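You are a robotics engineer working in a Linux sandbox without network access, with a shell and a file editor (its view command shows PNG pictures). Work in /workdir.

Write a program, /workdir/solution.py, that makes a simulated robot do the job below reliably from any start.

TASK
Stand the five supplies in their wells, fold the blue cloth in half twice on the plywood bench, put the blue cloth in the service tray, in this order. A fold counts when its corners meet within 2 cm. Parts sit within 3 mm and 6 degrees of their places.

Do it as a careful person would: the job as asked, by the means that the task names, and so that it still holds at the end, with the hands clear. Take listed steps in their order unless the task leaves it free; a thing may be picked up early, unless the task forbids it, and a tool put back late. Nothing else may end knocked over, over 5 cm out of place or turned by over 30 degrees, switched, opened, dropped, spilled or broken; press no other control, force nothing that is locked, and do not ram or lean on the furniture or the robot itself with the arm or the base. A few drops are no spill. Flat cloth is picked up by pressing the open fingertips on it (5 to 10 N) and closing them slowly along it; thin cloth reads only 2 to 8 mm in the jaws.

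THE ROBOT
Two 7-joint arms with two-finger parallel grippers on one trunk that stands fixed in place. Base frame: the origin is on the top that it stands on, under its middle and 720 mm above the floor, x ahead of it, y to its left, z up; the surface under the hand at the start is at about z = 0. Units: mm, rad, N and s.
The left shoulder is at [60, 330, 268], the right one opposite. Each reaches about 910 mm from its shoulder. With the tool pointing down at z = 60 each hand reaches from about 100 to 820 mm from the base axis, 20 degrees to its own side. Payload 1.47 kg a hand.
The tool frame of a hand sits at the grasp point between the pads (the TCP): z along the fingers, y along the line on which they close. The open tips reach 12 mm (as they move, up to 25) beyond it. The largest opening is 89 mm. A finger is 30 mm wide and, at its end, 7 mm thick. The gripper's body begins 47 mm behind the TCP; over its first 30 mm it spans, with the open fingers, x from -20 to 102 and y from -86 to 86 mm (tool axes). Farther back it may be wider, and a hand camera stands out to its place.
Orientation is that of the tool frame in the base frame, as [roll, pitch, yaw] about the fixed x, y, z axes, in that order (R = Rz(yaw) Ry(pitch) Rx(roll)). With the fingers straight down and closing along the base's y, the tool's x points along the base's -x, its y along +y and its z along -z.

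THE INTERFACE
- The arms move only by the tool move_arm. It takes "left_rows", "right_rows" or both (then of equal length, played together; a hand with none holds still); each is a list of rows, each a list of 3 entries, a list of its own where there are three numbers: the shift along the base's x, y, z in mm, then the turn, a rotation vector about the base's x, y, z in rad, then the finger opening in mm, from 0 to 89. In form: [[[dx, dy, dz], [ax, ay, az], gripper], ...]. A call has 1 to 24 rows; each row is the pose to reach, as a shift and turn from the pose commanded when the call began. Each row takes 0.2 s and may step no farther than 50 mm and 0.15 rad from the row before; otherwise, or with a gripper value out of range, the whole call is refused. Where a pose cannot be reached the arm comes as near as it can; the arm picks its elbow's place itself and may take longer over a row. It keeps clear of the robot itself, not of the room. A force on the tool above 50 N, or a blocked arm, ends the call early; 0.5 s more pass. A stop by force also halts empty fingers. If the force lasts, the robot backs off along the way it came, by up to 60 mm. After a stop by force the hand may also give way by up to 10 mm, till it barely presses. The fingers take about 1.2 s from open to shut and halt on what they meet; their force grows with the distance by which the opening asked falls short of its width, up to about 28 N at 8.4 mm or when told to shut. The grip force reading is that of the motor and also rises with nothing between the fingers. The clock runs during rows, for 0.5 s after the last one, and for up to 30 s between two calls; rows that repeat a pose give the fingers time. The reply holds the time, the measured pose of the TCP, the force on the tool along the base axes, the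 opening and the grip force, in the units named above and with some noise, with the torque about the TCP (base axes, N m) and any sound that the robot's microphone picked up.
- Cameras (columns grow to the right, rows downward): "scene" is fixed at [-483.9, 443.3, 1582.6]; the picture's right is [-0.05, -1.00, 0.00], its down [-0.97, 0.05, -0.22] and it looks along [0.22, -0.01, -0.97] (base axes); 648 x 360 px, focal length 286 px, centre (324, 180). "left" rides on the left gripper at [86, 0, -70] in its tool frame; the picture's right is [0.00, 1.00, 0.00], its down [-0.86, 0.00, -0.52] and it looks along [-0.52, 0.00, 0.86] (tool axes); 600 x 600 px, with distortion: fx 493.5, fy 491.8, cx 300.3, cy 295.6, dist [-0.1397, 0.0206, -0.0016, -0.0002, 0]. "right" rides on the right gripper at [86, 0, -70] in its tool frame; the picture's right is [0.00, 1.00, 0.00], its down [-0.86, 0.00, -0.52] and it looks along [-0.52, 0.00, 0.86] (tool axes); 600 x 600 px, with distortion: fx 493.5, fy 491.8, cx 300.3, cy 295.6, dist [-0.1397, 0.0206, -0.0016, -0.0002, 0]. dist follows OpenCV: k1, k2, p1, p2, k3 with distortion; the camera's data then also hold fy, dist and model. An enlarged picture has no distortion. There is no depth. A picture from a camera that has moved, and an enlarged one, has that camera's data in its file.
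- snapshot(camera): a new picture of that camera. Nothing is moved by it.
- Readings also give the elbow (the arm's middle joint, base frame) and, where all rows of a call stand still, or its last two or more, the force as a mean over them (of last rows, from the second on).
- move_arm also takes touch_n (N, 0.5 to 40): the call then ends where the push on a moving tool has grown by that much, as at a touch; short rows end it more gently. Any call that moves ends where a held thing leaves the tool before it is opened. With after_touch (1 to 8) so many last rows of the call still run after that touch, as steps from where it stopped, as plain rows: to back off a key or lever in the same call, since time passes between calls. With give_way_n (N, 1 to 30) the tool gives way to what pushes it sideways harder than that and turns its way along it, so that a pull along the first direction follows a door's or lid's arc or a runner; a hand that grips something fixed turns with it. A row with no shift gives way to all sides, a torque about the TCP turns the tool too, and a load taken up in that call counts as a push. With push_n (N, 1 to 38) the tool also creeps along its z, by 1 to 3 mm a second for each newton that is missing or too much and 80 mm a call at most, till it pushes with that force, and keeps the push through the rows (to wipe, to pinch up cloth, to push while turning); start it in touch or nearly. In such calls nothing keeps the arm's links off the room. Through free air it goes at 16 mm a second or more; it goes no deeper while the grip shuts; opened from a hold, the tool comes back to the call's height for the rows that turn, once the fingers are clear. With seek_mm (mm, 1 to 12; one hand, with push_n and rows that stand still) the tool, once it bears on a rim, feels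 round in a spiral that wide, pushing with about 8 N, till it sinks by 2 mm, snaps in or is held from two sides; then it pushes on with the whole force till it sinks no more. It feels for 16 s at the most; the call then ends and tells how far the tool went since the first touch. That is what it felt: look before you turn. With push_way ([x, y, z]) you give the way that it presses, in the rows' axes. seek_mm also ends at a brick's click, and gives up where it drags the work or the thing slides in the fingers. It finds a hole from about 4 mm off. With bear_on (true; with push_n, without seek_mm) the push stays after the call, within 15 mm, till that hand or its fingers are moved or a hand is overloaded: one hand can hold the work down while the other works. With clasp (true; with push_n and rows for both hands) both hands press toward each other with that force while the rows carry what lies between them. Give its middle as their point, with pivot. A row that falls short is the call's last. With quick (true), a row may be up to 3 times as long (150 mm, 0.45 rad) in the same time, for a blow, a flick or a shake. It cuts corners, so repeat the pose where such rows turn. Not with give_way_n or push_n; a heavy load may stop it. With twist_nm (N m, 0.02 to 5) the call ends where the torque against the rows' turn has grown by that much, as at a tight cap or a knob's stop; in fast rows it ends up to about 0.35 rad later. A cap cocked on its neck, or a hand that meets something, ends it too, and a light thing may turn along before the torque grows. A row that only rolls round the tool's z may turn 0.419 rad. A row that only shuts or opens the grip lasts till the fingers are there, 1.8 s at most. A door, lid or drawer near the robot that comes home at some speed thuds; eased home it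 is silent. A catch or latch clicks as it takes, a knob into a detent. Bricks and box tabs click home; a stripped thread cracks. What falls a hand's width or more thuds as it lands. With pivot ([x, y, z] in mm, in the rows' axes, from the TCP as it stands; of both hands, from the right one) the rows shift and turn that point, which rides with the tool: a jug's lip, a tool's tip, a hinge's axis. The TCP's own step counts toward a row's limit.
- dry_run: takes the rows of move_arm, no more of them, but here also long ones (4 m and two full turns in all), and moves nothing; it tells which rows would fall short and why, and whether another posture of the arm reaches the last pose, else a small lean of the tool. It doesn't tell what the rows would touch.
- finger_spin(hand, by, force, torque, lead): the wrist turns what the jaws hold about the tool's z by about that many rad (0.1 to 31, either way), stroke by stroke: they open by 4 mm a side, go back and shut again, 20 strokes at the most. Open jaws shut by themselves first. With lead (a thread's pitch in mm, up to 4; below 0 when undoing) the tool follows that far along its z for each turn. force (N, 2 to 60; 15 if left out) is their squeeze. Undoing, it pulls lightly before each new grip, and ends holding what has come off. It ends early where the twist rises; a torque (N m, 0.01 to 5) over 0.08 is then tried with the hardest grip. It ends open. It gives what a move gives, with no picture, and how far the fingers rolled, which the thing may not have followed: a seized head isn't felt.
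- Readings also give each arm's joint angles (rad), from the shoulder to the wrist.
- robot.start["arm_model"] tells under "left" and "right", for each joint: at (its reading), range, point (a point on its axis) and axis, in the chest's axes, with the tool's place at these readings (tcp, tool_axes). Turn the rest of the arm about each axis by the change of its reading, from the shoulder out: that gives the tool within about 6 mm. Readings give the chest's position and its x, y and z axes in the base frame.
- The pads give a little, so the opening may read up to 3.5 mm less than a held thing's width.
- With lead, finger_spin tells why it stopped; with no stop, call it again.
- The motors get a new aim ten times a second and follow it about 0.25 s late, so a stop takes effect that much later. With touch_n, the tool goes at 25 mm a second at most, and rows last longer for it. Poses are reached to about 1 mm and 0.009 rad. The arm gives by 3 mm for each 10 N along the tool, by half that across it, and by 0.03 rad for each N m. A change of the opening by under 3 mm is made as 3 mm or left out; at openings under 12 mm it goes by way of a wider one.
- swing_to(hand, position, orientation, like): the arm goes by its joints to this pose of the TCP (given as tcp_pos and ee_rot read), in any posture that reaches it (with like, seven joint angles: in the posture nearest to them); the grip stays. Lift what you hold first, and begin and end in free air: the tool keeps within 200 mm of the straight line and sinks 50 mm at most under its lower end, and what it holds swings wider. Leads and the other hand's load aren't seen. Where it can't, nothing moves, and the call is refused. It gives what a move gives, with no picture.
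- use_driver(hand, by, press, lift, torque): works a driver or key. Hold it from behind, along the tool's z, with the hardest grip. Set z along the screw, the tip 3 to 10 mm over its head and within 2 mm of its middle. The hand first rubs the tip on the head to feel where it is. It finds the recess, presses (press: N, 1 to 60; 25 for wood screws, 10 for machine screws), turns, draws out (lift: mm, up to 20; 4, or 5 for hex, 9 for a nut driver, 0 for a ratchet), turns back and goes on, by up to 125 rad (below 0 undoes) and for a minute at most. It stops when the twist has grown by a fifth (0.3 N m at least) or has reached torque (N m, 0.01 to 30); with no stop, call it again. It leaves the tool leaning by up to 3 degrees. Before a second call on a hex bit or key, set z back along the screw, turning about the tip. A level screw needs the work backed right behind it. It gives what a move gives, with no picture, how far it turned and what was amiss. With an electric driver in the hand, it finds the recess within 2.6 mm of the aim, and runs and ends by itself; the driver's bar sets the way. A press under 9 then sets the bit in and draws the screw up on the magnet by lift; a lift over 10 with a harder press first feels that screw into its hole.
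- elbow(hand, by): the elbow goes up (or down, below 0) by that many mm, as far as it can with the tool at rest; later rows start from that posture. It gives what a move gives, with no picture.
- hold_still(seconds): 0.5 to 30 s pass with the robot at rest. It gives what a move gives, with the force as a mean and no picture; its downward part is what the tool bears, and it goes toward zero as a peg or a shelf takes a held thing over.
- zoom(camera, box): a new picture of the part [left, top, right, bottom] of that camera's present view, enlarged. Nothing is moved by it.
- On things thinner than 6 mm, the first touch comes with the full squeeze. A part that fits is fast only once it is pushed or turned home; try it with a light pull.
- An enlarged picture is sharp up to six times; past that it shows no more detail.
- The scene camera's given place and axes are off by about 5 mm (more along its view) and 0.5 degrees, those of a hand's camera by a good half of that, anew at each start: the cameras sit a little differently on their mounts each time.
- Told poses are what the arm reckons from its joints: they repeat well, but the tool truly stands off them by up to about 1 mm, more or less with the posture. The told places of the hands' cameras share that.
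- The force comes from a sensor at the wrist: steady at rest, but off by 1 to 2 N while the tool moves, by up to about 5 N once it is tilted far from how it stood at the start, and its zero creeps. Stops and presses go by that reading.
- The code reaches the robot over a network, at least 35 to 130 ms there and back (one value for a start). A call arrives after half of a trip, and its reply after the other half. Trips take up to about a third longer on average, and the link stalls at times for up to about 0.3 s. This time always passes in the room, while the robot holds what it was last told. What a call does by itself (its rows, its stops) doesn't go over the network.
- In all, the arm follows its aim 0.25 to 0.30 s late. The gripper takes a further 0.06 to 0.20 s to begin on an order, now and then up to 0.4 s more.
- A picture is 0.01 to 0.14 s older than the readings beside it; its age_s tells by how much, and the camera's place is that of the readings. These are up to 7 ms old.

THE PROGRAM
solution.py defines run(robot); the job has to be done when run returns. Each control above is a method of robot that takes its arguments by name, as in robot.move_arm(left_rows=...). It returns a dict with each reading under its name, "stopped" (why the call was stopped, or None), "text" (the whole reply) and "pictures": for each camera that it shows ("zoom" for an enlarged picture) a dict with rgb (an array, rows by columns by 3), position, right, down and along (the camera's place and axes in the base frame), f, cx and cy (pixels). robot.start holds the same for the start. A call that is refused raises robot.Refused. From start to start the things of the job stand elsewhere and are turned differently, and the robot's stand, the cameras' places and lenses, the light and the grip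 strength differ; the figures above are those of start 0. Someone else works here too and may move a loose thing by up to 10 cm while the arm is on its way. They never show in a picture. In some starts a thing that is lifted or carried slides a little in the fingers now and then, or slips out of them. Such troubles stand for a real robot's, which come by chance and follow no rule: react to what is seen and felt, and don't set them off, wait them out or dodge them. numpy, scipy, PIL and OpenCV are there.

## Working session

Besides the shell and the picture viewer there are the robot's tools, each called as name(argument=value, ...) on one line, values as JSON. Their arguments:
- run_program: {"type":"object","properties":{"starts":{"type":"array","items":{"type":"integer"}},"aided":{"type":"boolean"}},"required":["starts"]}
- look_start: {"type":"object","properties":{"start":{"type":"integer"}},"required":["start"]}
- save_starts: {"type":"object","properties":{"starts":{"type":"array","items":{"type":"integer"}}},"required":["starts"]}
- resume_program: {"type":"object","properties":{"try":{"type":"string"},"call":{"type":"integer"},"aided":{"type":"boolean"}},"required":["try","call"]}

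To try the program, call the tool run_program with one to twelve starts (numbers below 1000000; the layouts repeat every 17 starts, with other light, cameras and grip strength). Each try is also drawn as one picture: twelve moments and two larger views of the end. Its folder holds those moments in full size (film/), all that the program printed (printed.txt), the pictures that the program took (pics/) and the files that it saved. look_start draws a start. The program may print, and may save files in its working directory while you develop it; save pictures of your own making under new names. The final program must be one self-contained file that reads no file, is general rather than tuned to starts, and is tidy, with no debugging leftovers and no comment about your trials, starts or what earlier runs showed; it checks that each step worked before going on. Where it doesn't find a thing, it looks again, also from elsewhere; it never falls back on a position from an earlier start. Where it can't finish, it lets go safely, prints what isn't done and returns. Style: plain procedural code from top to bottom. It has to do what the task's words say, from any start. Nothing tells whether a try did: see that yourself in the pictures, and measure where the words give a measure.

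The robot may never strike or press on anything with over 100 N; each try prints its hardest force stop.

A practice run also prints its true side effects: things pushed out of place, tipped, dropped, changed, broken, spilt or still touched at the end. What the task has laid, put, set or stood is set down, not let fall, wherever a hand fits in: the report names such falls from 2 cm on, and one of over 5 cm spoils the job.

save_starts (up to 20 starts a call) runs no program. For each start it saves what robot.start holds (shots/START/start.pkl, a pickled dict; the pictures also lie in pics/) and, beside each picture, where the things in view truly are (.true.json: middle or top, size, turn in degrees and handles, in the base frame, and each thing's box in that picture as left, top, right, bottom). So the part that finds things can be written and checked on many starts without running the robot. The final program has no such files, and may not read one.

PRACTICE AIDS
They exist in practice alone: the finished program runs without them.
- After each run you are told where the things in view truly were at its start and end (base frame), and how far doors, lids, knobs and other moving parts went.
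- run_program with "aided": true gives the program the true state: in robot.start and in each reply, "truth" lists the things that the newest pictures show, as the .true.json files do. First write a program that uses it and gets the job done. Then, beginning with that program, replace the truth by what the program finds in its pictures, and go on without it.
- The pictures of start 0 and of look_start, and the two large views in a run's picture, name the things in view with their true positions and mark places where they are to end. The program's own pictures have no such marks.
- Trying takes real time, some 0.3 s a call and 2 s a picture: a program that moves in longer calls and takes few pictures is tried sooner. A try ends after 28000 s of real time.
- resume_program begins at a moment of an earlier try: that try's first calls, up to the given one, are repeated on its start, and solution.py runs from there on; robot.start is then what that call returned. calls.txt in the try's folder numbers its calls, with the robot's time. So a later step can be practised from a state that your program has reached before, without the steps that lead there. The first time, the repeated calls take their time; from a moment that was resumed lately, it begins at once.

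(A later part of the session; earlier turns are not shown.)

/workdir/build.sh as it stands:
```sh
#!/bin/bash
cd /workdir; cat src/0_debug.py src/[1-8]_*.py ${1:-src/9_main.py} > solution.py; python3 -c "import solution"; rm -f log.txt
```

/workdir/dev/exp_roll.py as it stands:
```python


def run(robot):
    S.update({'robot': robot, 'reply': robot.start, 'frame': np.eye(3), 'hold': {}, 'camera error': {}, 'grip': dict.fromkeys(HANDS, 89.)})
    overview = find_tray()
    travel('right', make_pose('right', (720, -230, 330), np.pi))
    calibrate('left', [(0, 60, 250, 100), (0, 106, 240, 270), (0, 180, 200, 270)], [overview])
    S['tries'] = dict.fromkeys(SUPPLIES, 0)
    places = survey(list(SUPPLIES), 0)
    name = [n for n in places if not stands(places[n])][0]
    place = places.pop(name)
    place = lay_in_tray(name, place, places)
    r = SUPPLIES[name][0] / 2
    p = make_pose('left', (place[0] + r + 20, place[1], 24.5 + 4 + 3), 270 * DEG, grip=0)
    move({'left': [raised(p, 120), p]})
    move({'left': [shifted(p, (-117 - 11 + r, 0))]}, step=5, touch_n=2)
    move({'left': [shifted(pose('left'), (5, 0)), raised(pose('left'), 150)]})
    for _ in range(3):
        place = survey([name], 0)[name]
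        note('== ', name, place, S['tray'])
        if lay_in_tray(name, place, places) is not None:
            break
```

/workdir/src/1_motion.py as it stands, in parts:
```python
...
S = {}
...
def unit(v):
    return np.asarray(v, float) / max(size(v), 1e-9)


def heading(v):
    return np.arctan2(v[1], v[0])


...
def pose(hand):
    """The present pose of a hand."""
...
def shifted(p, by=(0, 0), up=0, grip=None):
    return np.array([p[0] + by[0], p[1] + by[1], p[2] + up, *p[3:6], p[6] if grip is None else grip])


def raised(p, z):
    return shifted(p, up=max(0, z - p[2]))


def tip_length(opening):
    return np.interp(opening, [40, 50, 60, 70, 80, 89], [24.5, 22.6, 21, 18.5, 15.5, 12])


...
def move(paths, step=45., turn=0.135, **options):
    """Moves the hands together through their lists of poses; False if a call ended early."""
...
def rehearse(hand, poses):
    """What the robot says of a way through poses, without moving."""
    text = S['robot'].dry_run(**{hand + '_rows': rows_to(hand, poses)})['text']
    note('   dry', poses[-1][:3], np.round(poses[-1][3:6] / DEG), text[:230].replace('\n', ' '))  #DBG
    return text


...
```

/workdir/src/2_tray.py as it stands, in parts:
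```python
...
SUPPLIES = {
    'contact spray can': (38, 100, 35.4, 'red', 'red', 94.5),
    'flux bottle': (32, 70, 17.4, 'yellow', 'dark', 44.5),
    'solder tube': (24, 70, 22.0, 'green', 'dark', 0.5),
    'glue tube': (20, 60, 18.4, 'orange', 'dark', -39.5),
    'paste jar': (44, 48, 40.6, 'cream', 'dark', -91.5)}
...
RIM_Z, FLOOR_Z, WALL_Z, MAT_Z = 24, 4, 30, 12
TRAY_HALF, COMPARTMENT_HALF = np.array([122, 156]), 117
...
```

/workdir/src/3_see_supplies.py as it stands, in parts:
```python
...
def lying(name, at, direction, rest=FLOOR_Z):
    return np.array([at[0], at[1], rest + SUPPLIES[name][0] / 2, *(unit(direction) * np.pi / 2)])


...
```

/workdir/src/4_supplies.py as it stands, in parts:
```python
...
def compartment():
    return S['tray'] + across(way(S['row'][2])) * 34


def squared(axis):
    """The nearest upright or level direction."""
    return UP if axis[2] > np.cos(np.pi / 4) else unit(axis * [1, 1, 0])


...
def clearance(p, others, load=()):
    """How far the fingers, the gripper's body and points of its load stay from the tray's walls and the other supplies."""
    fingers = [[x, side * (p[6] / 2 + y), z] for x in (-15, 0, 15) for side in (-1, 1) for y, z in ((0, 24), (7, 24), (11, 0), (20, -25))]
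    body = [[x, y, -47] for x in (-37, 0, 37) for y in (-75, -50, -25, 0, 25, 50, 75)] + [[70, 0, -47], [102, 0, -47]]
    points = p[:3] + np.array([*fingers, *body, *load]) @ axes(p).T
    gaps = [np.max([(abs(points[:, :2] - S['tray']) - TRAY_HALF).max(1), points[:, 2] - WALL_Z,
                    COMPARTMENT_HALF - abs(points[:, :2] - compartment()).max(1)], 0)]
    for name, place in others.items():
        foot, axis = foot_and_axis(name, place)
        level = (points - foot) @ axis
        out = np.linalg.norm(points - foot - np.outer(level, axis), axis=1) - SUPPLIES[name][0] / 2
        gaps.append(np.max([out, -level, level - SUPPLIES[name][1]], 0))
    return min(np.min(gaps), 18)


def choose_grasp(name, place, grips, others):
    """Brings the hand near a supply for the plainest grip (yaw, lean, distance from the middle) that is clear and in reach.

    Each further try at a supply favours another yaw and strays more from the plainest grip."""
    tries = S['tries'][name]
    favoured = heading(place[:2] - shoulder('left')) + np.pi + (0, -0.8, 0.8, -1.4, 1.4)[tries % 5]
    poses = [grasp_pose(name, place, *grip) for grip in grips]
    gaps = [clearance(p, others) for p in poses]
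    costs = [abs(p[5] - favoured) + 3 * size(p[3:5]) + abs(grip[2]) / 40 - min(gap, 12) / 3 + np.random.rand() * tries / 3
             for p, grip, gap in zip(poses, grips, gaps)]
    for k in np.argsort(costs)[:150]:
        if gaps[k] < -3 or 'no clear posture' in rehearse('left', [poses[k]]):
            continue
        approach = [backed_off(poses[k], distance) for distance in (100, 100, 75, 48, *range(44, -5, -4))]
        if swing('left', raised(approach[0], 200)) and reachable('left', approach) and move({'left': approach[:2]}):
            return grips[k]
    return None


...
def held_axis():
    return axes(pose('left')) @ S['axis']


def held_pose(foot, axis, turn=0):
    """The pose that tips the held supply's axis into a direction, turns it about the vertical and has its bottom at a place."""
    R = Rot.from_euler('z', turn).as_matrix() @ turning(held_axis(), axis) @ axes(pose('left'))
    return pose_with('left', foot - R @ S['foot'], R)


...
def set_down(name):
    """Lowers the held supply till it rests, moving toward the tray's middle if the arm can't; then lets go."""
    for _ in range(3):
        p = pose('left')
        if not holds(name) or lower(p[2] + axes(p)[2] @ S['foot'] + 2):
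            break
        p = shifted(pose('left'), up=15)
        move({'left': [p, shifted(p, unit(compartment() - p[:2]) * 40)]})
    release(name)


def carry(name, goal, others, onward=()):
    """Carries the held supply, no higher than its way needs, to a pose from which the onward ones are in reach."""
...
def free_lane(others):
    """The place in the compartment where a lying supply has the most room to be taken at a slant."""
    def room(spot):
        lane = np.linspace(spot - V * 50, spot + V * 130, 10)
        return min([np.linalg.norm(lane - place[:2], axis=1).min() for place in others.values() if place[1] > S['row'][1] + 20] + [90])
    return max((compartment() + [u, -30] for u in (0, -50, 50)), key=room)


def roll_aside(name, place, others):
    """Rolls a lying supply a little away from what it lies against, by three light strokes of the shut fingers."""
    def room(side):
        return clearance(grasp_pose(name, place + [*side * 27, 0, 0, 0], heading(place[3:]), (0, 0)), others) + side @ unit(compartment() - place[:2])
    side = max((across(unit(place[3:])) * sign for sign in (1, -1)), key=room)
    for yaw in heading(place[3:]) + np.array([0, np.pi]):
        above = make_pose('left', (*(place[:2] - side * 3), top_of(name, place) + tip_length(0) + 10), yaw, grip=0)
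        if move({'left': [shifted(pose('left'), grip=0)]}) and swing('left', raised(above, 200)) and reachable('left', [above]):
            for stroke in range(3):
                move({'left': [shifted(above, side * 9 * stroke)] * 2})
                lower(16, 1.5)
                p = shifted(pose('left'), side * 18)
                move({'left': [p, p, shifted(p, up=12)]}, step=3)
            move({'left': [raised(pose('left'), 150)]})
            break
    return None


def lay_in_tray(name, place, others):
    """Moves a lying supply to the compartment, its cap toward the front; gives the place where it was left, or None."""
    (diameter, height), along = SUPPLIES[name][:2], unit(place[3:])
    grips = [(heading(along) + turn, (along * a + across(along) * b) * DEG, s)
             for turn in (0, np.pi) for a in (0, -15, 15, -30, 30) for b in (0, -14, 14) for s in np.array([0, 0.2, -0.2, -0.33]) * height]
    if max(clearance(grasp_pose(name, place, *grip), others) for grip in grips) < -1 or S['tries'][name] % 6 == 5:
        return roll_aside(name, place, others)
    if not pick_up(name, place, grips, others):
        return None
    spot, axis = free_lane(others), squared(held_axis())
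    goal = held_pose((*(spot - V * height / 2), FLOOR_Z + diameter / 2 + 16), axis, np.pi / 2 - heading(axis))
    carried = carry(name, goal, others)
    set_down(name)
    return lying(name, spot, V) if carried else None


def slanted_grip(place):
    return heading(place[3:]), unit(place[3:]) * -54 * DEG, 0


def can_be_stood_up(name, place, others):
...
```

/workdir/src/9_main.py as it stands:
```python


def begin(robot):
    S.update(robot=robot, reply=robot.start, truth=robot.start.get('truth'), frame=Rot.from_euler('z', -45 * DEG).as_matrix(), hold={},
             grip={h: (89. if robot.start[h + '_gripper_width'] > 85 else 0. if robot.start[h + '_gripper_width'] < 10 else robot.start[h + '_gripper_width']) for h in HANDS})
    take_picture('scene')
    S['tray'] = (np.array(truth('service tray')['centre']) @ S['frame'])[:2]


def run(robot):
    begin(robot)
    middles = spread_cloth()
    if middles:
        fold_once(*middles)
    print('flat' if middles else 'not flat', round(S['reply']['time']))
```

```bash
cd /workdir && sh() { sed 's/left hand would fall short//; s/(1 is at the shoulder)//; s/no clear posture reaches the last pose from here/NOCLEAR/; s/; the commanded.*//; s/the force on the tool changed by as much as was asked/touch/; s/ q\[.*//'; }; sed -n '/found paste/,$p' runs/033_start11/log.txt | grep -v NOCLEAR | grep -v 'no clear' | sh | cut -c1-150 | tail -22; echo; sed -n '/^== /,$p' runs/033_start7/log.txt | sh | grep -v 'swing' | cut -c1-130 | head -36;  sed -n '/^== /,$p' runs/033_start12/log.txt | sh | grep -v 'swing' | cut -c1-130 | head -24
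```

```text
   found paste jar [ 54.2 260.7  36.    0.    0. ] 0.71 (array([ 54.5, 260.3,  36. ]), 0)
   dry [98.  42.8 32.1] [-14.  -1.  93.] every row is in reach
  41.8 swing l [122.1  44.1 199.9] l[-14.  -1.] y93 F[ 0.4  0.4 -0.1] w88.9
   dry [97.8 46.  35. ] [-13. -16.  93.] every row is in reach
  45.3 swing l [121.   72.2 199.5] l[-13. -16.] y93 F[0.1 0.4 0.1] w88.9
   dry [97.6 49.  36. ] [-12. -31.  93.] every row is in reach
  47.7 swing l [118.3  99.9 200. ] l[-12. -31.] y93 F[-0.   0.1 -0.5] w88.9
   dry [96.7 47.  32.6] [-12. -31.  93.] every row is in reach
  48.9  l [117.5  98.6 120. ] l[-13. -31.] y93 F[0.1 0.2 0.3] w56.2
   close contact spray can [97.4  4.7 19.   0.1 -1.6] 0.69 (array([96.9,  3.8, 19. ]), 90)
  50.0  l [108.8  73.9  76.2] l[-13. -31.] y93 F[0.2 0.2 0.2] w56.2
  52.8  l [98.5 49.  35.7] l[-13. -30.] y92 F[-0.2 -0.1  0. ] w56.2
  54.2  l [98.7 49.  36.1] l[-13. -30.] y92 F[0.5 0.5 1. ] w38.5
  55.9  l [ 98.5  48.2 125.7] l[-13. -30.] y92 F[ 0.1  0.1 -1. ] w38.5
  57.2  l [ 98.8  49.2 176.1] l[-13. -30.] y92 F[ 0.2 -0.2 -0.9] w38.5
swing refused [316.8  81.1 176.1   0.2   0.5   4.7  26. ] it found no way there; nothing moved
  62.6  l [ 99.   49.2 116.7] l[-13. -30.] y92 F[ 0.1  0.1 -0.7] w38.5
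  68.1  l [98.5 49.5 57. ] l[-13. -30.] y92 F[ 0.3  0.4 -0.8] w38.5
  70.8  l [99.3 48.9 36.3] l[-13. -30.] y92 F[0.5 0.4 0.7] w38.5
    >> stopped in row 11 (left hand): touch
  72.0  l [99.2 48.8 36.2] l[-13. -30.] y92 F[0.4 0.2 0.1] w52.6
  73.6  l [111.6  79.3 149.6] l[-13. -30.] y92 F[ 0.1  0.  -0.2] w52.6

==  glue tube [211.3 124.   14.   -0.    1.6] [319.  119.5]
   dry [214.4 121.1  33.9] [-14.  -0.  91.] every row is in reach
   dry [213.4 121.1  30. ] [-14.  -0.  91.] every row is in reach
  92.5  l [239.1 122.  130.1] l[-14.  -0.] y91 F[-0.1 -0.1  0.2] w38.4
   close glue tube [212.6 124.4  14.   -0.1   1.6] 0.72 (array([211.5, 125. ,  14. ]), 90)
  93.7  l [226.3 122.5  80.5] l[-14.  -0.] y92 F[ 0.3 -0.   0.2] w38.4
  96.5  l [215.2 120.2  33.8] l[-14.  -1.] y92 F[ 0.1 -0.1  0. ] w38.4
 102.0  l [214.6 120.2  35.2] l[-14.  -1.] y91 F[-4.2  0.2  4.1] w26.9
 103.4  l [214.6 120.1  35.3] l[-14.  -1.] y91 F[ 0.1  0.1 -0.2] w33.7
 105.0  l [230.1 121.3 148.8] l[-14.  -1.] y92 F[0.  0.  0.1] w33.7
 109.3  l [103.4 339.6 336. ] l[-0. -4.] y266 F[ 0.1 -0.   0.3] w88.7
   found glue tube [213.5 122.5  14.   -0.    1.6] 0.74 (array([213.7, 122.9,  14. ]), 90)
==  glue tube [213.5 122.5  14.   -0.    1.6] [319.  119.5]
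   dry [216.6 119.6  33.9] [-14.  -0.  92.] every row is in reach
   dry [215.6 119.6  30. ] [-14.  -0.  92.] every row is in reach
 123.0  l [241.  120.4 131. ] l[-14.  -1.] y92 F[0.1 0.1 0.1] w38.1
   close glue tube [215.2 122.9  14.   -0.1   1.6] 0.74 (array([213.7, 122.9,  14. ]), 90)
 124.2  l [229.5 120.4  80.7] l[-14.  -1.] y93 F[0.4 0.1 0.2] w38.4
 127.0  l [218.6 120.4  33.4] l[-14.  -1.] y93 F[-0.1 -0.2  0.3] w38.1
 132.5  l [217.  119.4  34.9] l[-14.  -0.] y92 F[-5.9  1.1  5.7] w26.9
 134.1  l [217.  119.2  35.1] l[-14.  -0.] y92 F[ 0.1 -0.2  0.1] w33.7
 135.7  l [232.6 121.  148.3] l[-14.  -1.] y93 F[-0.2 -0.1 -0.1] w33.7
 140.0  l [104.  339.5 336.4] l[-0. -4.] y266 F[ 0.1 -0.  -0.1] w88.7
   found glue tube [215.7 122.5  14.   -0.1   1.6] 0.73 (array([215.8, 122.1,  14. ]), 90)
==  glue tube [215.7 122.5  14.   -0.1   1.6] [319.  119.5]
   dry [218.9 119.7  33.9] [-14.  -1.  93.] every row is in reach
   dry [217.9 119.6  30. ] [-14.  -1.  93.] every row is in reach
 153.5  l [242.6 121.  130.9] l[-14.  -1.] y93 F[ 0.1 -0.1  0.4] w38.4
   close glue tube [217.3 121.7  14.   -0.1   1.6] 0.74 (array([215.8, 122.1,  14. ]), 90)
 154.5  l [232.1 119.5  79.6] l[-14.  -1.] y94 F[ 0.1 -0.  -0.1] w38.4
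 157.3  l [220.5 119.2  34.6] l[-14.  -1.] y94 F[ 0.   0.3 -0.1] w38.4
 162.9  l [219.9 118.3  35.6] l[-13.  -1.] y93 F[-2.6  0.1  3.1] w26.9
 164.4  l [220.  118.   35.8] l[-13.  -1.] y93 F[ 0.1 -0.1 -0.2] w33.7
 166.0  l [234.  120.1 149.3] l[-14.  -1.] y94 F[ 0.1 -0.1  0.2] w33.7
==  contact spray can [268.1 126.5  23.    0.    1.6] [368.9 121.9]
   dry [271.1 121.5  36.1] [-14.   0.  90.] every row is in reach
   dry [270.2 121.5  32.2] [-14.   0.  90.] every row is in reach
  82.2  l [295.  122.1 132.4] l[-14.  -0.] y90 F[-0.1 -0.4 -0.4] w55.7
   close contact spray can [268.9 126.9  23.    0.    1.6] 0.76 (array([270.2, 126.6,  23. ]), 90)
  83.4  l [284.5 121.3  83.8] l[-14.  -0.] y90 F[ 0.   0.  -0.2] w55.7
  86.2  l [271.  122.   35.3] l[-14.  -0.] y90 F[-0.2 -0.4 -0.2] w55.7
  91.8  l [270.2 122.   36.1] l[-14.  -0.] y90 F[-3.3  0.1  1.9] w42.2
  93.4  l [270.2 122.   36.1] l[-14.  -0.] y90 F[-0.1 -0.4 -0.2] w51.5
  95.2  l [285.5 122.2 149.3] l[-14.   0.] y90 F[-0.4 -0.3  0.2] w51.5
  99.6  l [103.6 339.7 335.2] l[-0. -4.] y266 F[0.3 0.7 0. ] w89.0
   found contact spray can [268.8 127.3  23.    0.    1.6] 0.7 (array([270.2, 126.6,  23. ]), 90)
==  contact spray can [268.8 127.3  23.    0.    1.6] [368.9 121.9]
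   dry [271.8 122.3  36.1] [-14.   0.  90.] every row is in reach
   dry [270.9 122.3  32.2] [-14.   0.  90.] every row is in reach
 115.3  l [296.1 122.  133.4] l[-14.  -0.] y90 F[-0.1 -0.  -0.2] w56.0
   close contact spray can [268.8 126.4  23.    0.    1.6] 0.77 (array([270.2, 126.6,  23. ]), 90)
 116.4  l [283.  121.   82.2] l[-14.  -0.] y90 F[ 0.1 -0.6 -0.1] w56.0
 119.2  l [271.7 122.1  36. ] l[-14.  -0.] y90 F[ 0.1 -0.1 -0.2] w56.0
 124.9  l [270.5 122.4  36.7] l[-14.  -0.] y90 F[-4.1  0.3  1.6] w42.2
 126.5  l [270.8 122.3  37. ] l[-14.  -0.] y90 F[-0.1 -0.3  0.2] w52.5
 128.1  l [285.7 122.4 149.5] l[-14.  -0.] y90 F[ 0.1 -0.5 -0.3] w52.5
 132.5  l [103.2 339.5 335.7] l[-0. -4.] y266 F[ 0.6 -0.4 -0.4] w89.0
   found contact spray can [268.7 126.5  23.    0.    1.6] 0.71 (array([270.2, 126.6,  23. ]), 90)
```

```bash
cd /workdir && python3 - <<'E'
p='src/4_supplies.py'; s=open(p).read()
a=s.index("    gaps = [np.max([(abs(points"); b=s.index("    for name, place in others.items():\n        foot, axis")
s=s[:a]+'''    inside = abs(p[:2] - compartment()).max() < COMPARTMENT_HALF
    aside = COMPARTMENT_HALF - abs(points[:, :2] - compartment()).max(1) if inside else (abs(points[:, :2] - S['tray']) - TRAY_HALF).max(1)
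    gaps = [np.maximum(aside, points[:, 2] - np.where(inside or points[:, 1] > S['row'][1] + 30, WALL_Z, RIM_Z))]
'''.replace("inside or points[:, 1] > S['row'][1] + 30","inside | (points[:, 1] > S['row'][1] + 30)")+s[b:]
a=s.index("    spot, axis = free_lane(others), squared(held_axis())"); b=s.index("def slanted_grip")
s=s[:a]+'''    spot, axis = free_lane(others), squared(held_axis())
    for direction in (V, unit(axis[:2])):
        goal = held_pose((*(spot - direction * height / 2), FLOOR_Z + diameter / 2 + 16), axis, heading(direction) - heading(axis))
        if 'no clear posture' not in rehearse('left', [raised(goal, 130)]):
            break
    carried = carry(name, goal, others)
    set_down(name)
    return lying(name, spot, direction) if carried else None


'''+s[b:]
open(p,'w').write(s)
p='dev/exp_roll.py'; s=open(p).read()
s=s.replace("    r = SUPPLIES","    if place[4] < 1.4: place = lay_in_tray(name, place, places)\n    r = SUPPLIES")
open(p,'w').write(s)
E
./build.sh dev/exp_roll.py
```

```text
(no output)
```

run_program(starts=[11,7,12], aided=true)

```text
start 11: the program ran to its end; ended at 99 s after 104 calls; force stops 0; side effects: none; picture: runs/034_start11/film.png
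truly, at the start (base frame, mm): contact spray can middle [71.0, -66.0, 19.0], turned -42.0 degrees; paste jar middle [223.0, 145.0, 36.0], turned 16.0 degrees; blue cloth middle [559.0, -481.0, 20.0], its own corners [[606.0, -585.0, 5.0], [625.0, -489.0, 1.0], [538.0, -397.0, 1.0], [461.0, -554.0, 1.0]], 21% lying open; plywood bench top [99.0, -184.0, 0.0], turned 135.0 degrees; service tray top [335.0, -117.0, 4.0], turned 135.0 degrees; service tray middle [311.0, -141.0, 15.0], turned 135.0 degrees; supplies mat middle [145.0, 99.0, 6.0], turned 138.0 degrees
truly, at the end (base frame, mm): contact spray can middle [313.0, -139.0, 23.0], turned 135.0 degrees; blue cloth middle [559.0, -481.0, 20.0], its own corners [[606.0, -585.0, 5.0], [625.0, -489.0, 1.0], [538.0, -397.0, 1.0], [461.0, -554.0, 1.0]], 21% lying open; plywood bench top [99.0, -184.0, 0.0], turned 135.0 degrees; service tray top [335.0, -117.0, 4.0], turned 135.0 degrees; service tray middle [311.0, -141.0, 15.0], turned 135.0 degrees; supplies mat middle [145.0, 99.0, 6.0], turned 138.0 degrees

start 7: the program ran to its end; ended at 176 s after 113 calls; force stops 0; side effects: none; picture: runs/034_start7/film.png
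truly, at the start (base frame, mm): contact spray can middle [141.0, -39.0, 62.0], turned -34.0 degrees; flux bottle middle [105.0, 116.0, 47.0], turned -11.0 degrees; solder tube middle [122.0, 40.0, 47.0], turned 132.0 degrees; glue tube middle [243.0, 185.0, 10.0], turned -52.0 degrees; paste jar middle [233.0, 48.0, 36.0], turned 19.0 degrees; blue cloth middle [528.0, -497.0, 20.0], its own corners [[628.0, -580.0, 9.0], [605.0, -502.0, 1.0], [489.0, -401.0, 1.0], [509.0, -562.0, 26.0]], 24% lying open; plywood bench top [99.0, -184.0, 0.0], turned 135.0 degrees; service tray top [335.0, -117.0, 4.0], turned 135.0 degrees; service tray middle [311.0, -141.0, 15.0], turned 135.0 degrees; supplies mat middle [163.0, 76.0, 6.0], turned 132.0 degrees
truly, at the end (base frame, mm): contact spray can middle [141.0, -39.0, 62.0], turned -34.0 degrees; flux bottle middle [105.0, 116.0, 47.0], turned -11.0 degrees; solder tube middle [122.0, 40.0, 47.0], turned 132.0 degrees; glue tube middle [239.0, -62.0, 14.0], turned 135.0 degrees; paste jar middle [233.0, 48.0, 36.0], turned 19.0 degrees; blue cloth middle [528.0, -497.0, 20.0], its own corners [[628.0, -580.0, 9.0], [605.0, -502.0, 1.0], [489.0, -401.0, 1.0], [509.0, -562.0, 26.0]], 24% lying open; plywood bench top [99.0, -184.0, 0.0], turned 135.0 degrees; service tray top [335.0, -117.0, 4.0], turned 135.0 degrees; service tray middle [311.0, -141.0, 15.0], turned 135.0 degrees; supplies mat middle [163.0, 76.0, 6.0], turned 132.0 degrees

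start 12: the program ran to its end; ended at 94 s after 59 calls; force stops 0; side effects: none; picture: runs/034_start12/film.png
truly, at the start (base frame, mm): contact spray can middle [378.0, 98.0, 19.0], turned 134.0 degrees; solder tube middle [273.0, -32.0, 47.0], turned 105.0 degrees; paste jar middle [191.0, 27.0, 36.0], turned -174.0 degrees; blue cloth middle [538.0, -599.0, 20.0], its own corners [[578.0, -715.0, 1.0], [611.0, -613.0, 1.0], [508.0, -500.0, 1.0], [458.0, -667.0, 22.0]], 24% lying open; service tray top [370.0, -153.0, 4.0], turned 135.0 degrees; service tray middle [346.0, -177.0, 15.0], turned 135.0 degrees; supplies mat middle [211.0, 40.0, 6.0], turned 134.0 degrees
truly, at the end (base frame, mm): contact spray can middle [349.0, -174.0, 23.0], turned 135.0 degrees; solder tube middle [273.0, -32.0, 47.0], turned 105.0 degrees; paste jar middle [191.0, 27.0, 36.0], turned -174.0 degrees; blue cloth middle [538.0, -599.0, 20.0], its own corners [[578.0, -715.0, 1.0], [611.0, -613.0, 1.0], [508.0, -500.0, 1.0], [458.0, -667.0, 22.0]], 24% lying open; plywood bench top [134.0, -219.0, 0.0], turned 135.0 degrees; service tray top [370.0, -153.0, 4.0], turned 135.0 degrees; service tray middle [346.0, -177.0, 15.0], turned 135.0 degrees; supplies mat middle [211.0, 40.0, 6.0], turned 134.0 degrees
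```

```bash
cd /workdir && sh() { sed 's/left hand would fall short//; s/(1 is at the shoulder)//; s/no clear posture reaches the last pose from here/NOCLEAR/; s/; the commanded.*//; s/the force on the tool changed by as much as was asked/touch/; s/ q\[.*//'; }; for s in 11 7 12; do echo "# $s"; sed -n '/^== /,$p' runs/034_start$s/log.txt | sh | grep '==\|close\|>>' | cut -c1-130 | head -16; done
```

```text
# 11
==  contact spray can [306.5 127.3  23.    0.    1.6] [319.5 121.3]
   close contact spray can [306.9 128.6  23.    0.    1.6] 0.73 (array([305.9, 127.3,  23. ]), 90)
    >> stopped in row 9 (left hand): touch
# 7
==  glue tube [212.8 124.   14.   -0.    1.6] [319.  119.3]
    >> stopped in row 7 (left hand): touch
    >> stopped in row 7 (left hand): touch
==  glue tube [212.7 124.8  14.   -0.    1.6] [319.  119.3]
    >> stopped in row 7 (left hand): touch
    >> stopped in row 7 (left hand): touch
==  glue tube [212.7 124.   14.   -0.    1.6] [319.  119.3]
    >> stopped in row 6 (left hand): touch
    >> stopped in row 7 (left hand): touch
# 12
==  contact spray can [337.2 125.5  23.    0.    1.6] [368.8 121.9]
   close contact spray can [337.2 126.7  23.    0.    1.6] 0.73 (array([337.4, 126.2,  23. ]), 90)
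    >> stopped in row 9 (left hand): touch
```

```bash
cd /workdir && sh() { sed 's/left hand would fall short//; s/(1 is at the shoulder)//; s/no clear posture reaches the last pose from here/NOCLEAR/; s/; the commanded.*//; s/the force on the tool changed by as much as was asked/touch/; s/ q\[.*//'; };  sed -n '/^== /,$p' runs/034_start7/log.txt | sh | cut -c1-130 | head -18; grep -B16 '^== ' runs/034_start12/log.txt | sh | head -12| cut -c1-130
```

```text
==  glue tube [212.8 124.   14.   -0.    1.6] [319.  119.3]
  78.9  l [325.4 280.6 313.5] l[ 0. -2.] y268 F[ 0.1 -0.2  0.1] w0.0
  82.7 swing l [209.5 124.1 200.5] l[0. 0.] y91 F[-0.4  0.1  0.1] w0.0
   dry [209.8 123.9  58.5] [ 0.  0. 91.] every row is in reach
  84.3  l [209.6 123.8  58.1] l[-0.  0.] y91 F[ 0.1 -0.3 -0.1] w0.0
  86.2  l [210.3 123.5  47.8] l[-0.  0.] y91 F[0.2 0.1 0.6] w0.0
    >> stopped in row 7 (left hand): touch
  88.9  l [227.9 124.5  59.9] l[-0.  0.] y91 F[ 0.4 -0.2  0. ] w0.0
  89.9  l [218.9 123.7  57.9] l[0. 0.] y92 F[ 0.1 -0.  -0.2] w0.0
  91.8  l [219.  124.   47.9] l[0. 0.] y92 F[ 0.2 -0.2  0.5] w0.0
    >> stopped in row 7 (left hand): touch
  94.5  l [237.1 124.2  59.6] l[0. 0.] y92 F[ 0.6 -0.   0.1] w0.0
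  95.5  l [227.8 124.3  58.5] l[0. 0.] y91 F[-0.1 -0.4 -0.1] w0.0
  97.5  l [227.2 124.7  42.7] l[0. 0.] y91 F[0.1 0.1 0. ] w0.0
 100.2  l [245.8 125.1  54.8] l[0. 0.] y91 F[ 0.1 -0.2  0. ] w0.0
 101.4  l [244.8 125.4 148.8] l[-0. -0.] y91 F[-0.2  0.2  0. ] w0.0
 104.4 swing l [104.  339.8 335.8] l[-0. -4.] y266 F[ 0.1 -0.3  0.4] w0.0
 105.7  l [103.5 339.4 335.7] l[-1. -4.] y266 F[ 0.1 -0.  -0.2] w67.3
   dry [368.3 120.6  52. ] [ -0.   0. 270.] every row is in reach
  49.4  l [367.6 120.4  51.8] l[0. 0.] y270 F[ 0.1 -0.2 -1.1] w37.1
  51.8  l [368.5 120.7  36.1] l[0. 0.] y270 F[ 0.5 -0.1  0.1] w37.1
    >> stopped in row 9 (left hand): touch
  53.0  l [368.5 120.7  36.1] l[0. 0.] y270 F[ 0.1 -0.1 -0.2] w51.8
  54.6  l [367.9 120.9 149.9] l[0. 0.] y270 F[ 0.1 -0.1  0.2] w51.8
  56.2  l [408.3 125.9  31.1] l[-0. -0.] y270 F[ 0.2 -0.5  0.2] w0.0
  58.5  l [373.9 125.7  31.6] l[-0. -0.] y270 F[0.7 0.  0. ] w0.0
    >> stopped in row 9 (left hand): touch
  59.9  l [373.6 126.1 150.1] l[ 0. -0.] y270 F[-0.2 -0.1 -0.4] w0.0
  63.2 swing l [103.3 339.6 335.4] l[-0. -4.] y266 F[ 0.5 -0.1  0.1] w0.0
  65.2  l [103.4 339.7 336.6] l[-0. -4.] y266 F[ 0.6 -0.1  0.1] w89.0
```

```bash
cd /workdir && python3 - <<'E'
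p='src/4_supplies.py'; s=open(p).read()
s=s.replace('''                p = shifted(pose('left'), side * 18)
                move({'left': [p, p, shifted(p, up=12)]}, step=3)
''','''                p = pose('left')
                move({'left': [p, p, p, shifted(p, side * 18)]}, step=3, push_n=4)
                move({'left': [shifted(pose('left'), up=12)]})
''')
s=s.replace("tip_length(0) + 10), yaw, grip=0)","tip_length(0) + 8), yaw, grip=0)")
open(p,'w').write(s)
p='dev/exp_roll.py'; s=open(p).read()
s=s.replace("step=5, touch_n=2)","step=3)").replace("(-117 - 11 + r, 0)","(-117 - 13 + r, 0)")
open(p,'w').write(s)
E
./build.sh dev/exp_roll.py
```

```text
(no output)
```

run_program(starts=[7,12], aided=true)

```text
start 7: the program crashed; ended at 46 s after 38 calls; force stops 0; side effects: none; picture: runs/035_start7/film.png
truly, at the start (base frame, mm): contact spray can middle [141.0, -39.0, 62.0], turned -34.0 degrees; flux bottle middle [105.0, 116.0, 47.0], turned -11.0 degrees; solder tube middle [122.0, 40.0, 47.0], turned 132.0 degrees; glue tube middle [243.0, 185.0, 10.0], turned -52.0 degrees; paste jar middle [233.0, 48.0, 36.0], turned 19.0 degrees; blue cloth middle [528.0, -497.0, 20.0], its own corners [[628.0, -580.0, 9.0], [605.0, -502.0, 1.0], [489.0, -401.0, 1.0], [509.0, -562.0, 26.0]], 24% lying open; plywood bench top [99.0, -184.0, 0.0], turned 135.0 degrees; service tray top [335.0, -117.0, 4.0], turned 135.0 degrees; service tray middle [311.0, -141.0, 15.0], turned 135.0 degrees; supplies mat middle [163.0, 76.0, 6.0], turned 132.0 degrees
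truly, at the end (base frame, mm): contact spray can middle [141.0, -39.0, 62.0], turned -34.0 degrees; flux bottle middle [105.0, 116.0, 47.0], turned -11.0 degrees; solder tube middle [122.0, 40.0, 47.0], turned 132.0 degrees; glue tube middle [243.0, 185.0, 10.0], turned -52.0 degrees; paste jar middle [233.0, 48.0, 36.0], turned 19.0 degrees; blue cloth middle [528.0, -497.0, 20.0], its own corners [[628.0, -580.0, 9.0], [605.0, -502.0, 1.0], [489.0, -401.0, 1.0], [509.0, -562.0, 26.0]], 24% lying open; plywood bench top [99.0, -184.0, 0.0], turned 135.0 degrees; service tray top [335.0, -117.0, 4.0], turned 135.0 degrees; supplies mat middle [163.0, 76.0, 6.0], turned 132.0 degrees; service tray middle [311.0, -141.0, 15.0], turned 135.0 degrees
Traceback (most recent call last):
  File "solution.py", line 1164, in run
    if place[4] < 1.4: place = lay_in_tray(name, place, places)
       ~~~~~^^^
TypeError: 'NoneType' object is not subscriptable

start 12: the program ran to its end; ended at 181 s after 112 calls; force stops 0; side effects: none; picture: runs/035_start12/film.png
truly, at the start (base frame, mm): contact spray can middle [378.0, 98.0, 19.0], turned 134.0 degrees; solder tube middle [273.0, -32.0, 47.0], turned 105.0 degrees; paste jar middle [191.0, 27.0, 36.0], turned -174.0 degrees; blue cloth middle [538.0, -599.0, 20.0], its own corners [[578.0, -715.0, 1.0], [611.0, -613.0, 1.0], [508.0, -500.0, 1.0], [458.0, -667.0, 22.0]], 24% lying open; service tray top [370.0, -153.0, 4.0], turned 135.0 degrees; service tray middle [346.0, -177.0, 15.0], turned 135.0 degrees; supplies mat middle [211.0, 40.0, 6.0], turned 134.0 degrees
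truly, at the end (base frame, mm): contact spray can middle [351.0, -174.0, 23.0], turned -45.0 degrees; solder tube middle [273.0, -32.0, 47.0], turned 105.0 degrees; glue tube middle [242.0, 71.0, 42.0], turned 175.0 degrees; paste jar middle [191.0, 27.0, 36.0], turned -174.0 degrees; blue cloth middle [538.0, -599.0, 20.0], its own corners [[578.0, -715.0, 1.0], [611.0, -613.0, 1.0], [508.0, -500.0, 1.0], [458.0, -667.0, 22.0]], 24% lying open; plywood bench top [134.0, -219.0, 0.0], turned 135.0 degrees; service tray top [368.0, -151.0, 4.0], turned 135.0 degrees; service tray middle [344.0, -175.0, 15.0], turned 135.0 degrees; supplies mat middle [211.0, 40.0, 6.0], turned 134.0 degrees
```

```bash
cd /workdir && cat > dev/sh.sh <<'E'
#!/bin/bash
sed 's/left hand would fall short//; s/(1 is at the shoulder)//; s/no clear posture reaches the last pose from here/NOCLEAR/; s/; the commanded.*//; s/the force on the tool changed by as much as was asked/touch/; s/ q\[.*//; s/out of reach, approached as far as the arm can//; s/np.float64//g; s/array//g' | cut -c1-${1:-140}
E
chmod +x dev/sh.sh; for s in 7 12; do echo "# $s"; sed -n '/^== /,$p' runs/035_start$s/log.txt | dev/sh.sh | grep '==\|close\|>>' | head -16; done
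```

```text
# 7
# 12
==  contact spray can [265.8 126.3  23.    0.    1.6] [368.8 122. ]
    >> stopped in row 6 (left hand): touch
    >> stopped in row 6 (left hand): touch
    >> stopped in row 6 (left hand): touch
==  contact spray can [270.3 126.5  23.    0.    1.6] [368.8 122. ]
    >> stopped in row 6 (left hand): touch
    >> stopped in row 6 (left hand): touch
    >> stopped in row 6 (left hand): touch
==  contact spray can [295.7 125.8  23.    0.    1.6] [368.8 122. ]
   close contact spray can [295.7 126.3  23.    0.    1.6] 0.74 (([296.3, 126. ,  23. ]), 90)
    >> stopped in row 9 (left hand): touch
```

```bash
cd /workdir && tail -12 runs/035_start7/log.txt | dev/sh.sh; sed -n '/^== /,$p' runs/035_start12/log.txt | dev/sh.sh | sed -n '4,18p'
```

```text
   dry [ 41.  311.2  27. ] [-0. -0. 85.] : row 1 (row 1: the arm would meet the robot's body; short by 72.0 mm and 0.541 rad; another postur
swing refused [ 41.  311.2 200.   -0.   -0.    1.5  38. ] it found no way there; nothing moved
   dry [ 39.1 287.2  27. ] [-0. -0. 85.] : row 1 (row 1: the arm would meet the robot's body; short by 81.0 mm and 0.628 rad; another postur
  38.5 swing l [ 38.8 287.3 199.3] l[ 0. -0.] y85 F[-0.  -0.1  0.3] w88.7
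   dry [ 39.1 287.2  23. ] [-0. -0. 85.] every row is in reach
  39.7  l [ 39.4 287.7 127.4] l[-0.  0.] y85 F[ 0.4 -0.  -0.1] w37.7
   close glue tube [ 42.4 301.8  10.    0.2   1.6] 0.71 (([ 41.3, 302.6,  10. ]), 90)
  40.8  l [ 40.4 286.5  75.2] l[ 0. -0.] y84 F[-0.2 -0.4 -0.1] w37.7
  43.5  l [ 41.9 287.   36.1] l[ 0. -0.] y84 F[-0.2  0.4  1.8] w37.7
    >> stopped in row 11 (left hand): touch
  44.8  l [ 41.  287.1  35.9] l[ 0. -0.] y84 F[ 0.1 -0.3  0.1] w33.7
  46.4  l [ 41.6 286.6 150.4] l[ 0. -0.] y84 F[-0.  -0.3  0.1] w33.7
   dry [262.8 126.4  74.5] [ 0.  0. 89.] every row is in reach
  89.5  l [263.1 126.1  74.3] l[-0.  0.] y89 F[ 0.  -0.1  0.1] w0.0
  91.3  l [262.9 126.   65.7] l[-0.  0.] y89 F[-0.2  0.1  0.7] w0.0
    >> stopped in row 6 (left hand): touch
  93.9  l [281.5 125.8  65.9] l[ 0. -0.] y89 F[-0.3  0.1  3.8] w0.0
  94.8  l [280.8 126.1  74.7] l[-0.  0.] y89 F[ 0.4 -0.1  0. ] w0.0
  95.8  l [271.9 126.4  74.6] l[-0.  0.] y89 F[ 0.3 -0.3 -0.4] w0.0
  97.6  l [272.4 125.9  65.4] l[-0.  0.] y89 F[0.3 0.  0.9] w0.0
    >> stopped in row 6 (left hand): touch
 100.2  l [290.3 125.5  63. ] l[ 0. -0.] y89 F[0.6 1.7 3. ] w0.0
 101.2  l [289.6 125.3  73.8] l[ 0. -0.] y89 F[-0.3  0.1  0.5] w0.0
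 102.2  l [281.3 125.8  75.1] l[ 0. -0.] y89 F[ 0.4 -0.4  0.2] w0.0
 104.0  l [281.3 125.6  65.6] l[ 0. -0.] y89 F[ 0.4 -0.2  0.6] w0.0
    >> stopped in row 6 (left hand): touch
 106.6  l [299.6 125.7  63.1] l[ 0. -0.] y89 F[1.  0.  3.2] w0.0
```

```bash
cd /workdir && python3 - <<'E'
p='src/4_supplies.py'; s=open(p).read()
s=s.replace("abs(grip[2]) / 40 - min(gap, 12) / 3","max(grip[2] / 40, -grip[2] / 15) - min(gap, 12) / 3")
open(p,'w').write(s)
E
cat src/5_cloth.py src/9_main.py
```

```text
# ---------------------------------------------------------------- seeing the cloth

SIDE = 330


def cloth_outline(top, low):
    """The outline of the largest blue patch in a top view, or None."""
    red, green, blue = cv2.split(cv2.GaussianBlur(top, (0, 0), 0.8))
    blueness = (blue - red) / (blue + red + 12)
    core = ((blueness > 0.18) & (green > 1.1 * red) & (blue > 25)).astype(np.uint8)
    core = cv2.morphologyEx(core, cv2.MORPH_OPEN, disc(3))
    if core.sum() < 1500:
        return None
    bench = cv2.dilate(core, disc(31)) > cv2.dilate(core, disc(15))
    limit = np.median(blueness[bench])
    near = cv2.dilate(core, disc(13)) | cv2.morphologyEx(core, cv2.MORPH_CLOSE, disc(35))
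    mask = near & (blueness > (limit + np.median(blueness[core > 0])) / 2 - 0.08)
    mask = cv2.morphologyEx(mask, cv2.MORPH_OPEN, disc(3))
    contours = cv2.findContours(mask, cv2.RETR_EXTERNAL, cv2.CHAIN_APPROX_NONE)[0]
    return max(contours, key=cv2.contourArea)[:, 0] + np.asarray(low, float)


def area_of(outline):
    return cv2.contourArea(outline.astype(np.float32))


def tips_of(outline, radius=30):
    """The outline's tips, sharpest first, each as (place, inward direction, share of a disc that is cloth)."""
    pixels = np.round(outline - outline.min(0) + radius + 1).astype(np.int32)
    mask = np.zeros(pixels.max(0)[::-1] + radius + 2, np.float32)
    cv2.drawContours(mask, [pixels[:, None]], -1, 1, -1)
    y, x = np.mgrid[-radius:radius + 1, -radius:radius + 1].astype(np.float32)
    ring = (x * x + y * y <= radius * radius).astype(np.float32)
    share, dx, dy = [cv2.filter2D(mask, -1, k)[pixels[:, 1], pixels[:, 0]] for k in (ring / ring.sum(), ring * x, ring * y)]
    tips = []
    for i in np.argsort(share):
        if share[i] < 0.45 and all(size(outline[i] - tip[0]) > 30 for tip in tips):
            tips.append((outline[i], unit([dx[i], dy[i]]), share[i]))
    return tips


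def fit_edge(outline, a, b):
    """The outline's straight edge near a to b, as (point, direction, share of its length that is on the line)."""
    point, along, length = (a + b) / 2, unit(b - a), size(b - a)
    for band in (14, 7, 4):
        s, off = (outline - point) @ along, (outline - point) @ across(along)
        chosen = (abs(s) < length / 2 - 6) & (abs(off) < band)
        if chosen.sum() < 20:
            return point, along, 0
        slope, offset = np.polyfit(s[chosen], off[chosen], 1)
        point, along = point + across(along) * offset, unit(along + across(along) * slope)
    return point, along, len(np.unique(np.floor(s[chosen] / 4))) * 4 / (length - 8)


def crossing(first, second):
    return first[0] + first[1] * np.linalg.solve(np.array([first[1], -second[1]]).T, second[0] - first[0])[0]


def side_middles(outline):
    """The middles of the left and right edges if the cloth lies spread out, else None."""
    tips = [tip[0] for tip in tips_of(outline) if tip[2] < 0.33]
    for a, b in [(a, b) for a in tips for b in tips]:
        if abs(size(b - a) - SIDE) > 16 or unit(b - a)[0] < 0.9 or area_of(outline) < 0.8 * SIDE**2:
            continue
        ahead = across(unit(b - a)) * 200
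        back, left, right = fit_edge(outline, a, b), fit_edge(outline, a, a + ahead), fit_edge(outline, b, b + ahead)
        note('   edges', a, b, np.round([back[2], left[2], right[2]], 2).tolist())  #DBG
        if min(back[2], left[2], right[2]) > 0.8:
            return crossing(back, left) + left[1] * SIDE / 2, crossing(back, right) + right[1] * SIDE / 2
    return None


def look_at_cloth(centre, height=590, tag='look'):
    travel('right', camera_pose('right', np.array([*centre, height]), [*centre, 0], np.pi))
    picture = take_picture('right')
    low = np.round([S['tray'][0] + 124, -400])
    top = top_view(picture, low, (1130, 480), 2.)
    outline = cloth_outline(top, low)
    keep_cloth(tag, picture, top, low, outline, [t[0] for t in tips_of(outline)] if outline is not None else [])  #DBG
    return outline


# ---------------------------------------------------------------- handling the cloth

def pinch_pose(hand, at, ridge, width, least=0):
    """Open fingertips on the bench at a place, set to raise a ridge along a direction."""
    toward = unit(ridge) * np.sign(ridge @ (at - shoulder(hand)))
    p = leaning(hand, (*at, 0), [0, 0, tip_length(width)], heading(-toward), toward, least, width)
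    return shifted(p, toward * min(15, 60 * size(p[3:5])), -tip_height(p))


def pinch(poses, push=6, still=(0, 0)):
    """Presses on the cloth and closes along it; the finger on the side `still` stays where it is."""
    move({hand: [shifted(p, up=45), shifted(p, up=9)] for hand, p in poses.items()}, step=25)
    rows = {}
    for hand in poses:
        p = pose(hand)
        widths = [p[6]] * 3 + list(np.linspace(p[6], 6, 9)[1:]) + [0, 0]
        rows[hand] = [shifted(p, np.multiply(still, (p[6] - max(w, 6)) / 2) + 0.03 * k, 0, w) for k, w in enumerate(widths)]
    move(rows, push_n=push)
    for hand in poses:
        R = axes(pose(hand))
        S['hold'][hand] = np.array([-np.clip(R[2, 0] * 40, -10, 10), 0, 22])
    note('   pinched', {h: opening(h) for h in poses})  #DBG


def holds_cloth(hand):
    return S['grip'][hand] == 0 and opening(hand) > 1.2


def held_at(hand):
    p = pose(hand)
    return p[:3] + axes(p) @ S['hold'][hand]


def carrying(hand, at, z, yaw, least=0, toward=None):
    return leaning(hand, (*at, z), S['hold'][hand], yaw, toward, least)


def move_pairs(pairs, step=38):
    return move({hand: [pair[hand] for pair in pairs] for hand in HANDS}, step=step)


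def let_go(hands, outward, width=32):
    """Opens while drawing off, so that neither finger drags the cloth."""
    rows = {}
    for hand in hands:
        steps = [(14, 7, 0), (22, 11, 0)] + [(width, width / 2 + by, up) for by, up in ((0, 3), (4, 15), (10, 40), (20, 110))]
        rows[hand] = [shifted(pose(hand), outward * by, up, w) for w, by, up in steps]
        rows[hand] = [shifted(p, up=max(0, 2 - tip_height(p))) for p in rows[hand]]
    move(rows)


def pinch_tip(hand, tip, depth=40):
    place, inward, _ = tip
    ridge = across(inward)
    if stretch_of(hand, pinch_pose(hand, place + inward * depth, ridge, 36)) > 615 or hand == 'left':
        ridge = unit(place - shoulder(hand))
    p = pinch_pose(hand, place + inward * depth, ridge, 36, 12 if hand == 'left' else 0)
    travel(hand, shifted(p, up=110))
    pinch({hand: p}, 8)
    move({hand: [shifted(pose(hand), up=20)]})
    return holds_cloth(hand)


def park_left():
    travel('left', make_pose('left', (200, 380, 330), np.pi, (20 * DEG, 0), 40))


def lay_out_long(tip, depth, anchor):
    """Lifts the cloth by a tip and lays it down lengthwise, so that a corner ends near the anchor."""
    if not pinch_tip('right', tip, depth):
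        return let_go(['right'], np.zeros(2))
    along = unit([0.35, -0.94])
    start, here, yaw = anchor - along * 35, held_at('right')[:2], pose('right')[5]
    move({'right': [carrying('right', (here + start) / 2, 380, yaw), carrying('right', start, 490, np.pi)]})
    move({'right': [carrying('right', start + along * s, z, np.pi) for s, z in ((160, 330), (320, 170), (480, 10))]}, step=40)
    let_go(['right'], along)


def lay_out_wide(anchor):
    """Lifts the cloth with both hands, pulls it taut and lays it down by dragging it toward the anchor."""
    start, yaw = held_at('left')[:2], pose('right')[5]
    line = held_at('right')[:2] - start
    span, top = size(line) - 20, np.array([anchor[0], 120])

    def pair(left, z, angle, span, right_yaw=np.pi):
        return {'left': carrying('left', left, z, np.pi, 20),
                'right': carrying('right', left + way(angle) * span, z, right_yaw)}
    move_pairs([pair(start + (top - start) * s, z, heading(line) * (1 - s), span, yaw + (np.pi - yaw) * s)
                for s, z in ((0, 100), (0.33, 230), (0.66, 330), (1, 380))], 45)
    if holds_cloth('left') and holds_cloth('right'):
        move({'right': [pair(top, 380, 0, 440)['right']]}, step=10, touch_n=3)
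        span = size(held_at('right') - held_at('left')) - 8
    note('   span', round(size(line)), round(span), opening('left'), opening('right'))  #DBG
    angle = -np.interp(span, [300, 430], [0, 30]) * DEG
    move_pairs([pair(anchor - V * 345, 355, angle, span)])
    move_pairs([pair(anchor - V * s, z, angle, span) for s, z in ((300, 290), (170, 155), (40, 30), (0, 8))])
    let_go(['right'], V)


def spread_cloth():
    """Spreads the cloth flat right of the tray; gives the middles of its side edges, or None."""
    anchor = np.array([max(S['tray'][0] + 190, 550), S['tray'][1] + 200])
    centre = np.array([anchor[0] + 150, 110])
    park_left()
    outline = look_at_cloth((760, 60), tag='heap')
    for attempt in range(3):
        for lay in range(4):
            tips = [tip for tip in tips_of(outline) if size(tip[0] - shoulder('right')) < 760]
            first = attempt == 0 and lay == 0
            tip = tips[0] if first else max(tips, key=lambda t: t[0][1] - 200 * t[2])
            lay_out_long(tip, 22 if first else 40, anchor)
            outline = look_at_cloth(centre, tag='long')
            corner = max(tips_of(outline), key=lambda t: t[0] @ [-0.35, 0.94] - 100 * t[2])
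            length = max(np.linalg.norm(outline - corner[0], axis=1))
            note('   length', round(length), corner)  #DBG
            if length > 350 and size(corner[0] - anchor) < 140:
                break
        travel('right', make_pose('right', (780, 0, 330), np.pi, grip=36))
        if pinch_tip('left', corner):
            for lay in range(4):
                hold = held_at('left')[:2]
                tips = [tip for tip in tips_of(outline) if tip[0][0] > S['tray'][0] + 135 and tip[0][1] < hold[1] - 100]
                ring = [tip for tip in tips if 265 < size(tip[0] - hold) < 335 and tip[2] < 0.36]
                tip = min(ring, key=lambda t: heading(t[0] - hold)) if ring else max(tips, key=lambda t: size(t[0] - hold))
                note('   pick', tip, bool(ring), round(size(tip[0] - hold)))  #DBG
                if pinch_tip('right', tip):
                    lay_out_wide(anchor)
                else:
                    let_go(['right'], np.zeros(2))
                outline = look_at_cloth(centre, tag='wide')
                if side_middles(outline) or not holds_cloth('left'):
                    break
        let_go(['left'], V)
        park_left()
        outline = look_at_cloth(centre, tag='spread')
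        middles = side_middles(outline)
        if middles:
            return middles
    return None


def fold_once(left, right):
    """Lifts the spread cloth by its middle line, so that it hangs doubled, and lays it down as a strip."""
    along = unit(right - left)
    bias = across(along) * 0
    poses = {'left': pinch_pose('left', left + along * 14 + bias, along, 36, 12),
             'right': pinch_pose('right', right - along * 18 + bias, along, 36)}
    for hand in HANDS:
        travel(hand, shifted(poses[hand], up=110))
    pinch(poses)
    start = held_at('left')[:2]
    span = size(held_at('right')[:2] - start)

    def pair(left, z, angle):
        return {'left': carrying('left', left, z, angle + np.pi, 15),
                'right': carrying('right', left + way(angle) * span, z, angle + np.pi)}
    angle = -65 * DEG
    end, back = np.array([max(S['tray'][0] + 157, 490), S['tray'][1] + 125]), across(way(angle))
    move_pairs([pair(start, z, heading(along)) for z in (60, 130, 200)], 30)
    move_pairs([pair(start + (end + back * 185 - start) * s, 200 - 20 * s, heading(along) * (1 - s) + angle * s)
                for s in (0.25, 0.5, 0.75, 1)])
    take_picture('scene'); true_corners('hang')  #DBG
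    move_pairs([pair(end + back * s, z, angle) for s, z in ((160, 145), (70, 62), (0, 9))])
    let_go(HANDS, -back)
    park_left()
    return look_at_cloth(end + way(angle) * 150 + back * 80, 480, 'strip')


def begin(robot):
    S.update(robot=robot, reply=robot.start, truth=robot.start.get('truth'), frame=Rot.from_euler('z', -45 * DEG).as_matrix(), hold={},
             grip={h: (89. if robot.start[h + '_gripper_width'] > 85 else 0. if robot.start[h + '_gripper_width'] < 10 else robot.start[h + '_gripper_width']) for h in HANDS})
    take_picture('scene')
    S['tray'] = (np.array(truth('service tray')['centre']) @ S['frame'])[:2]


def run(robot):
    begin(robot)
    middles = spread_cloth()
    if middles:
        fold_once(*middles)
    print('flat' if middles else 'not flat', round(S['reply']['time']))
```

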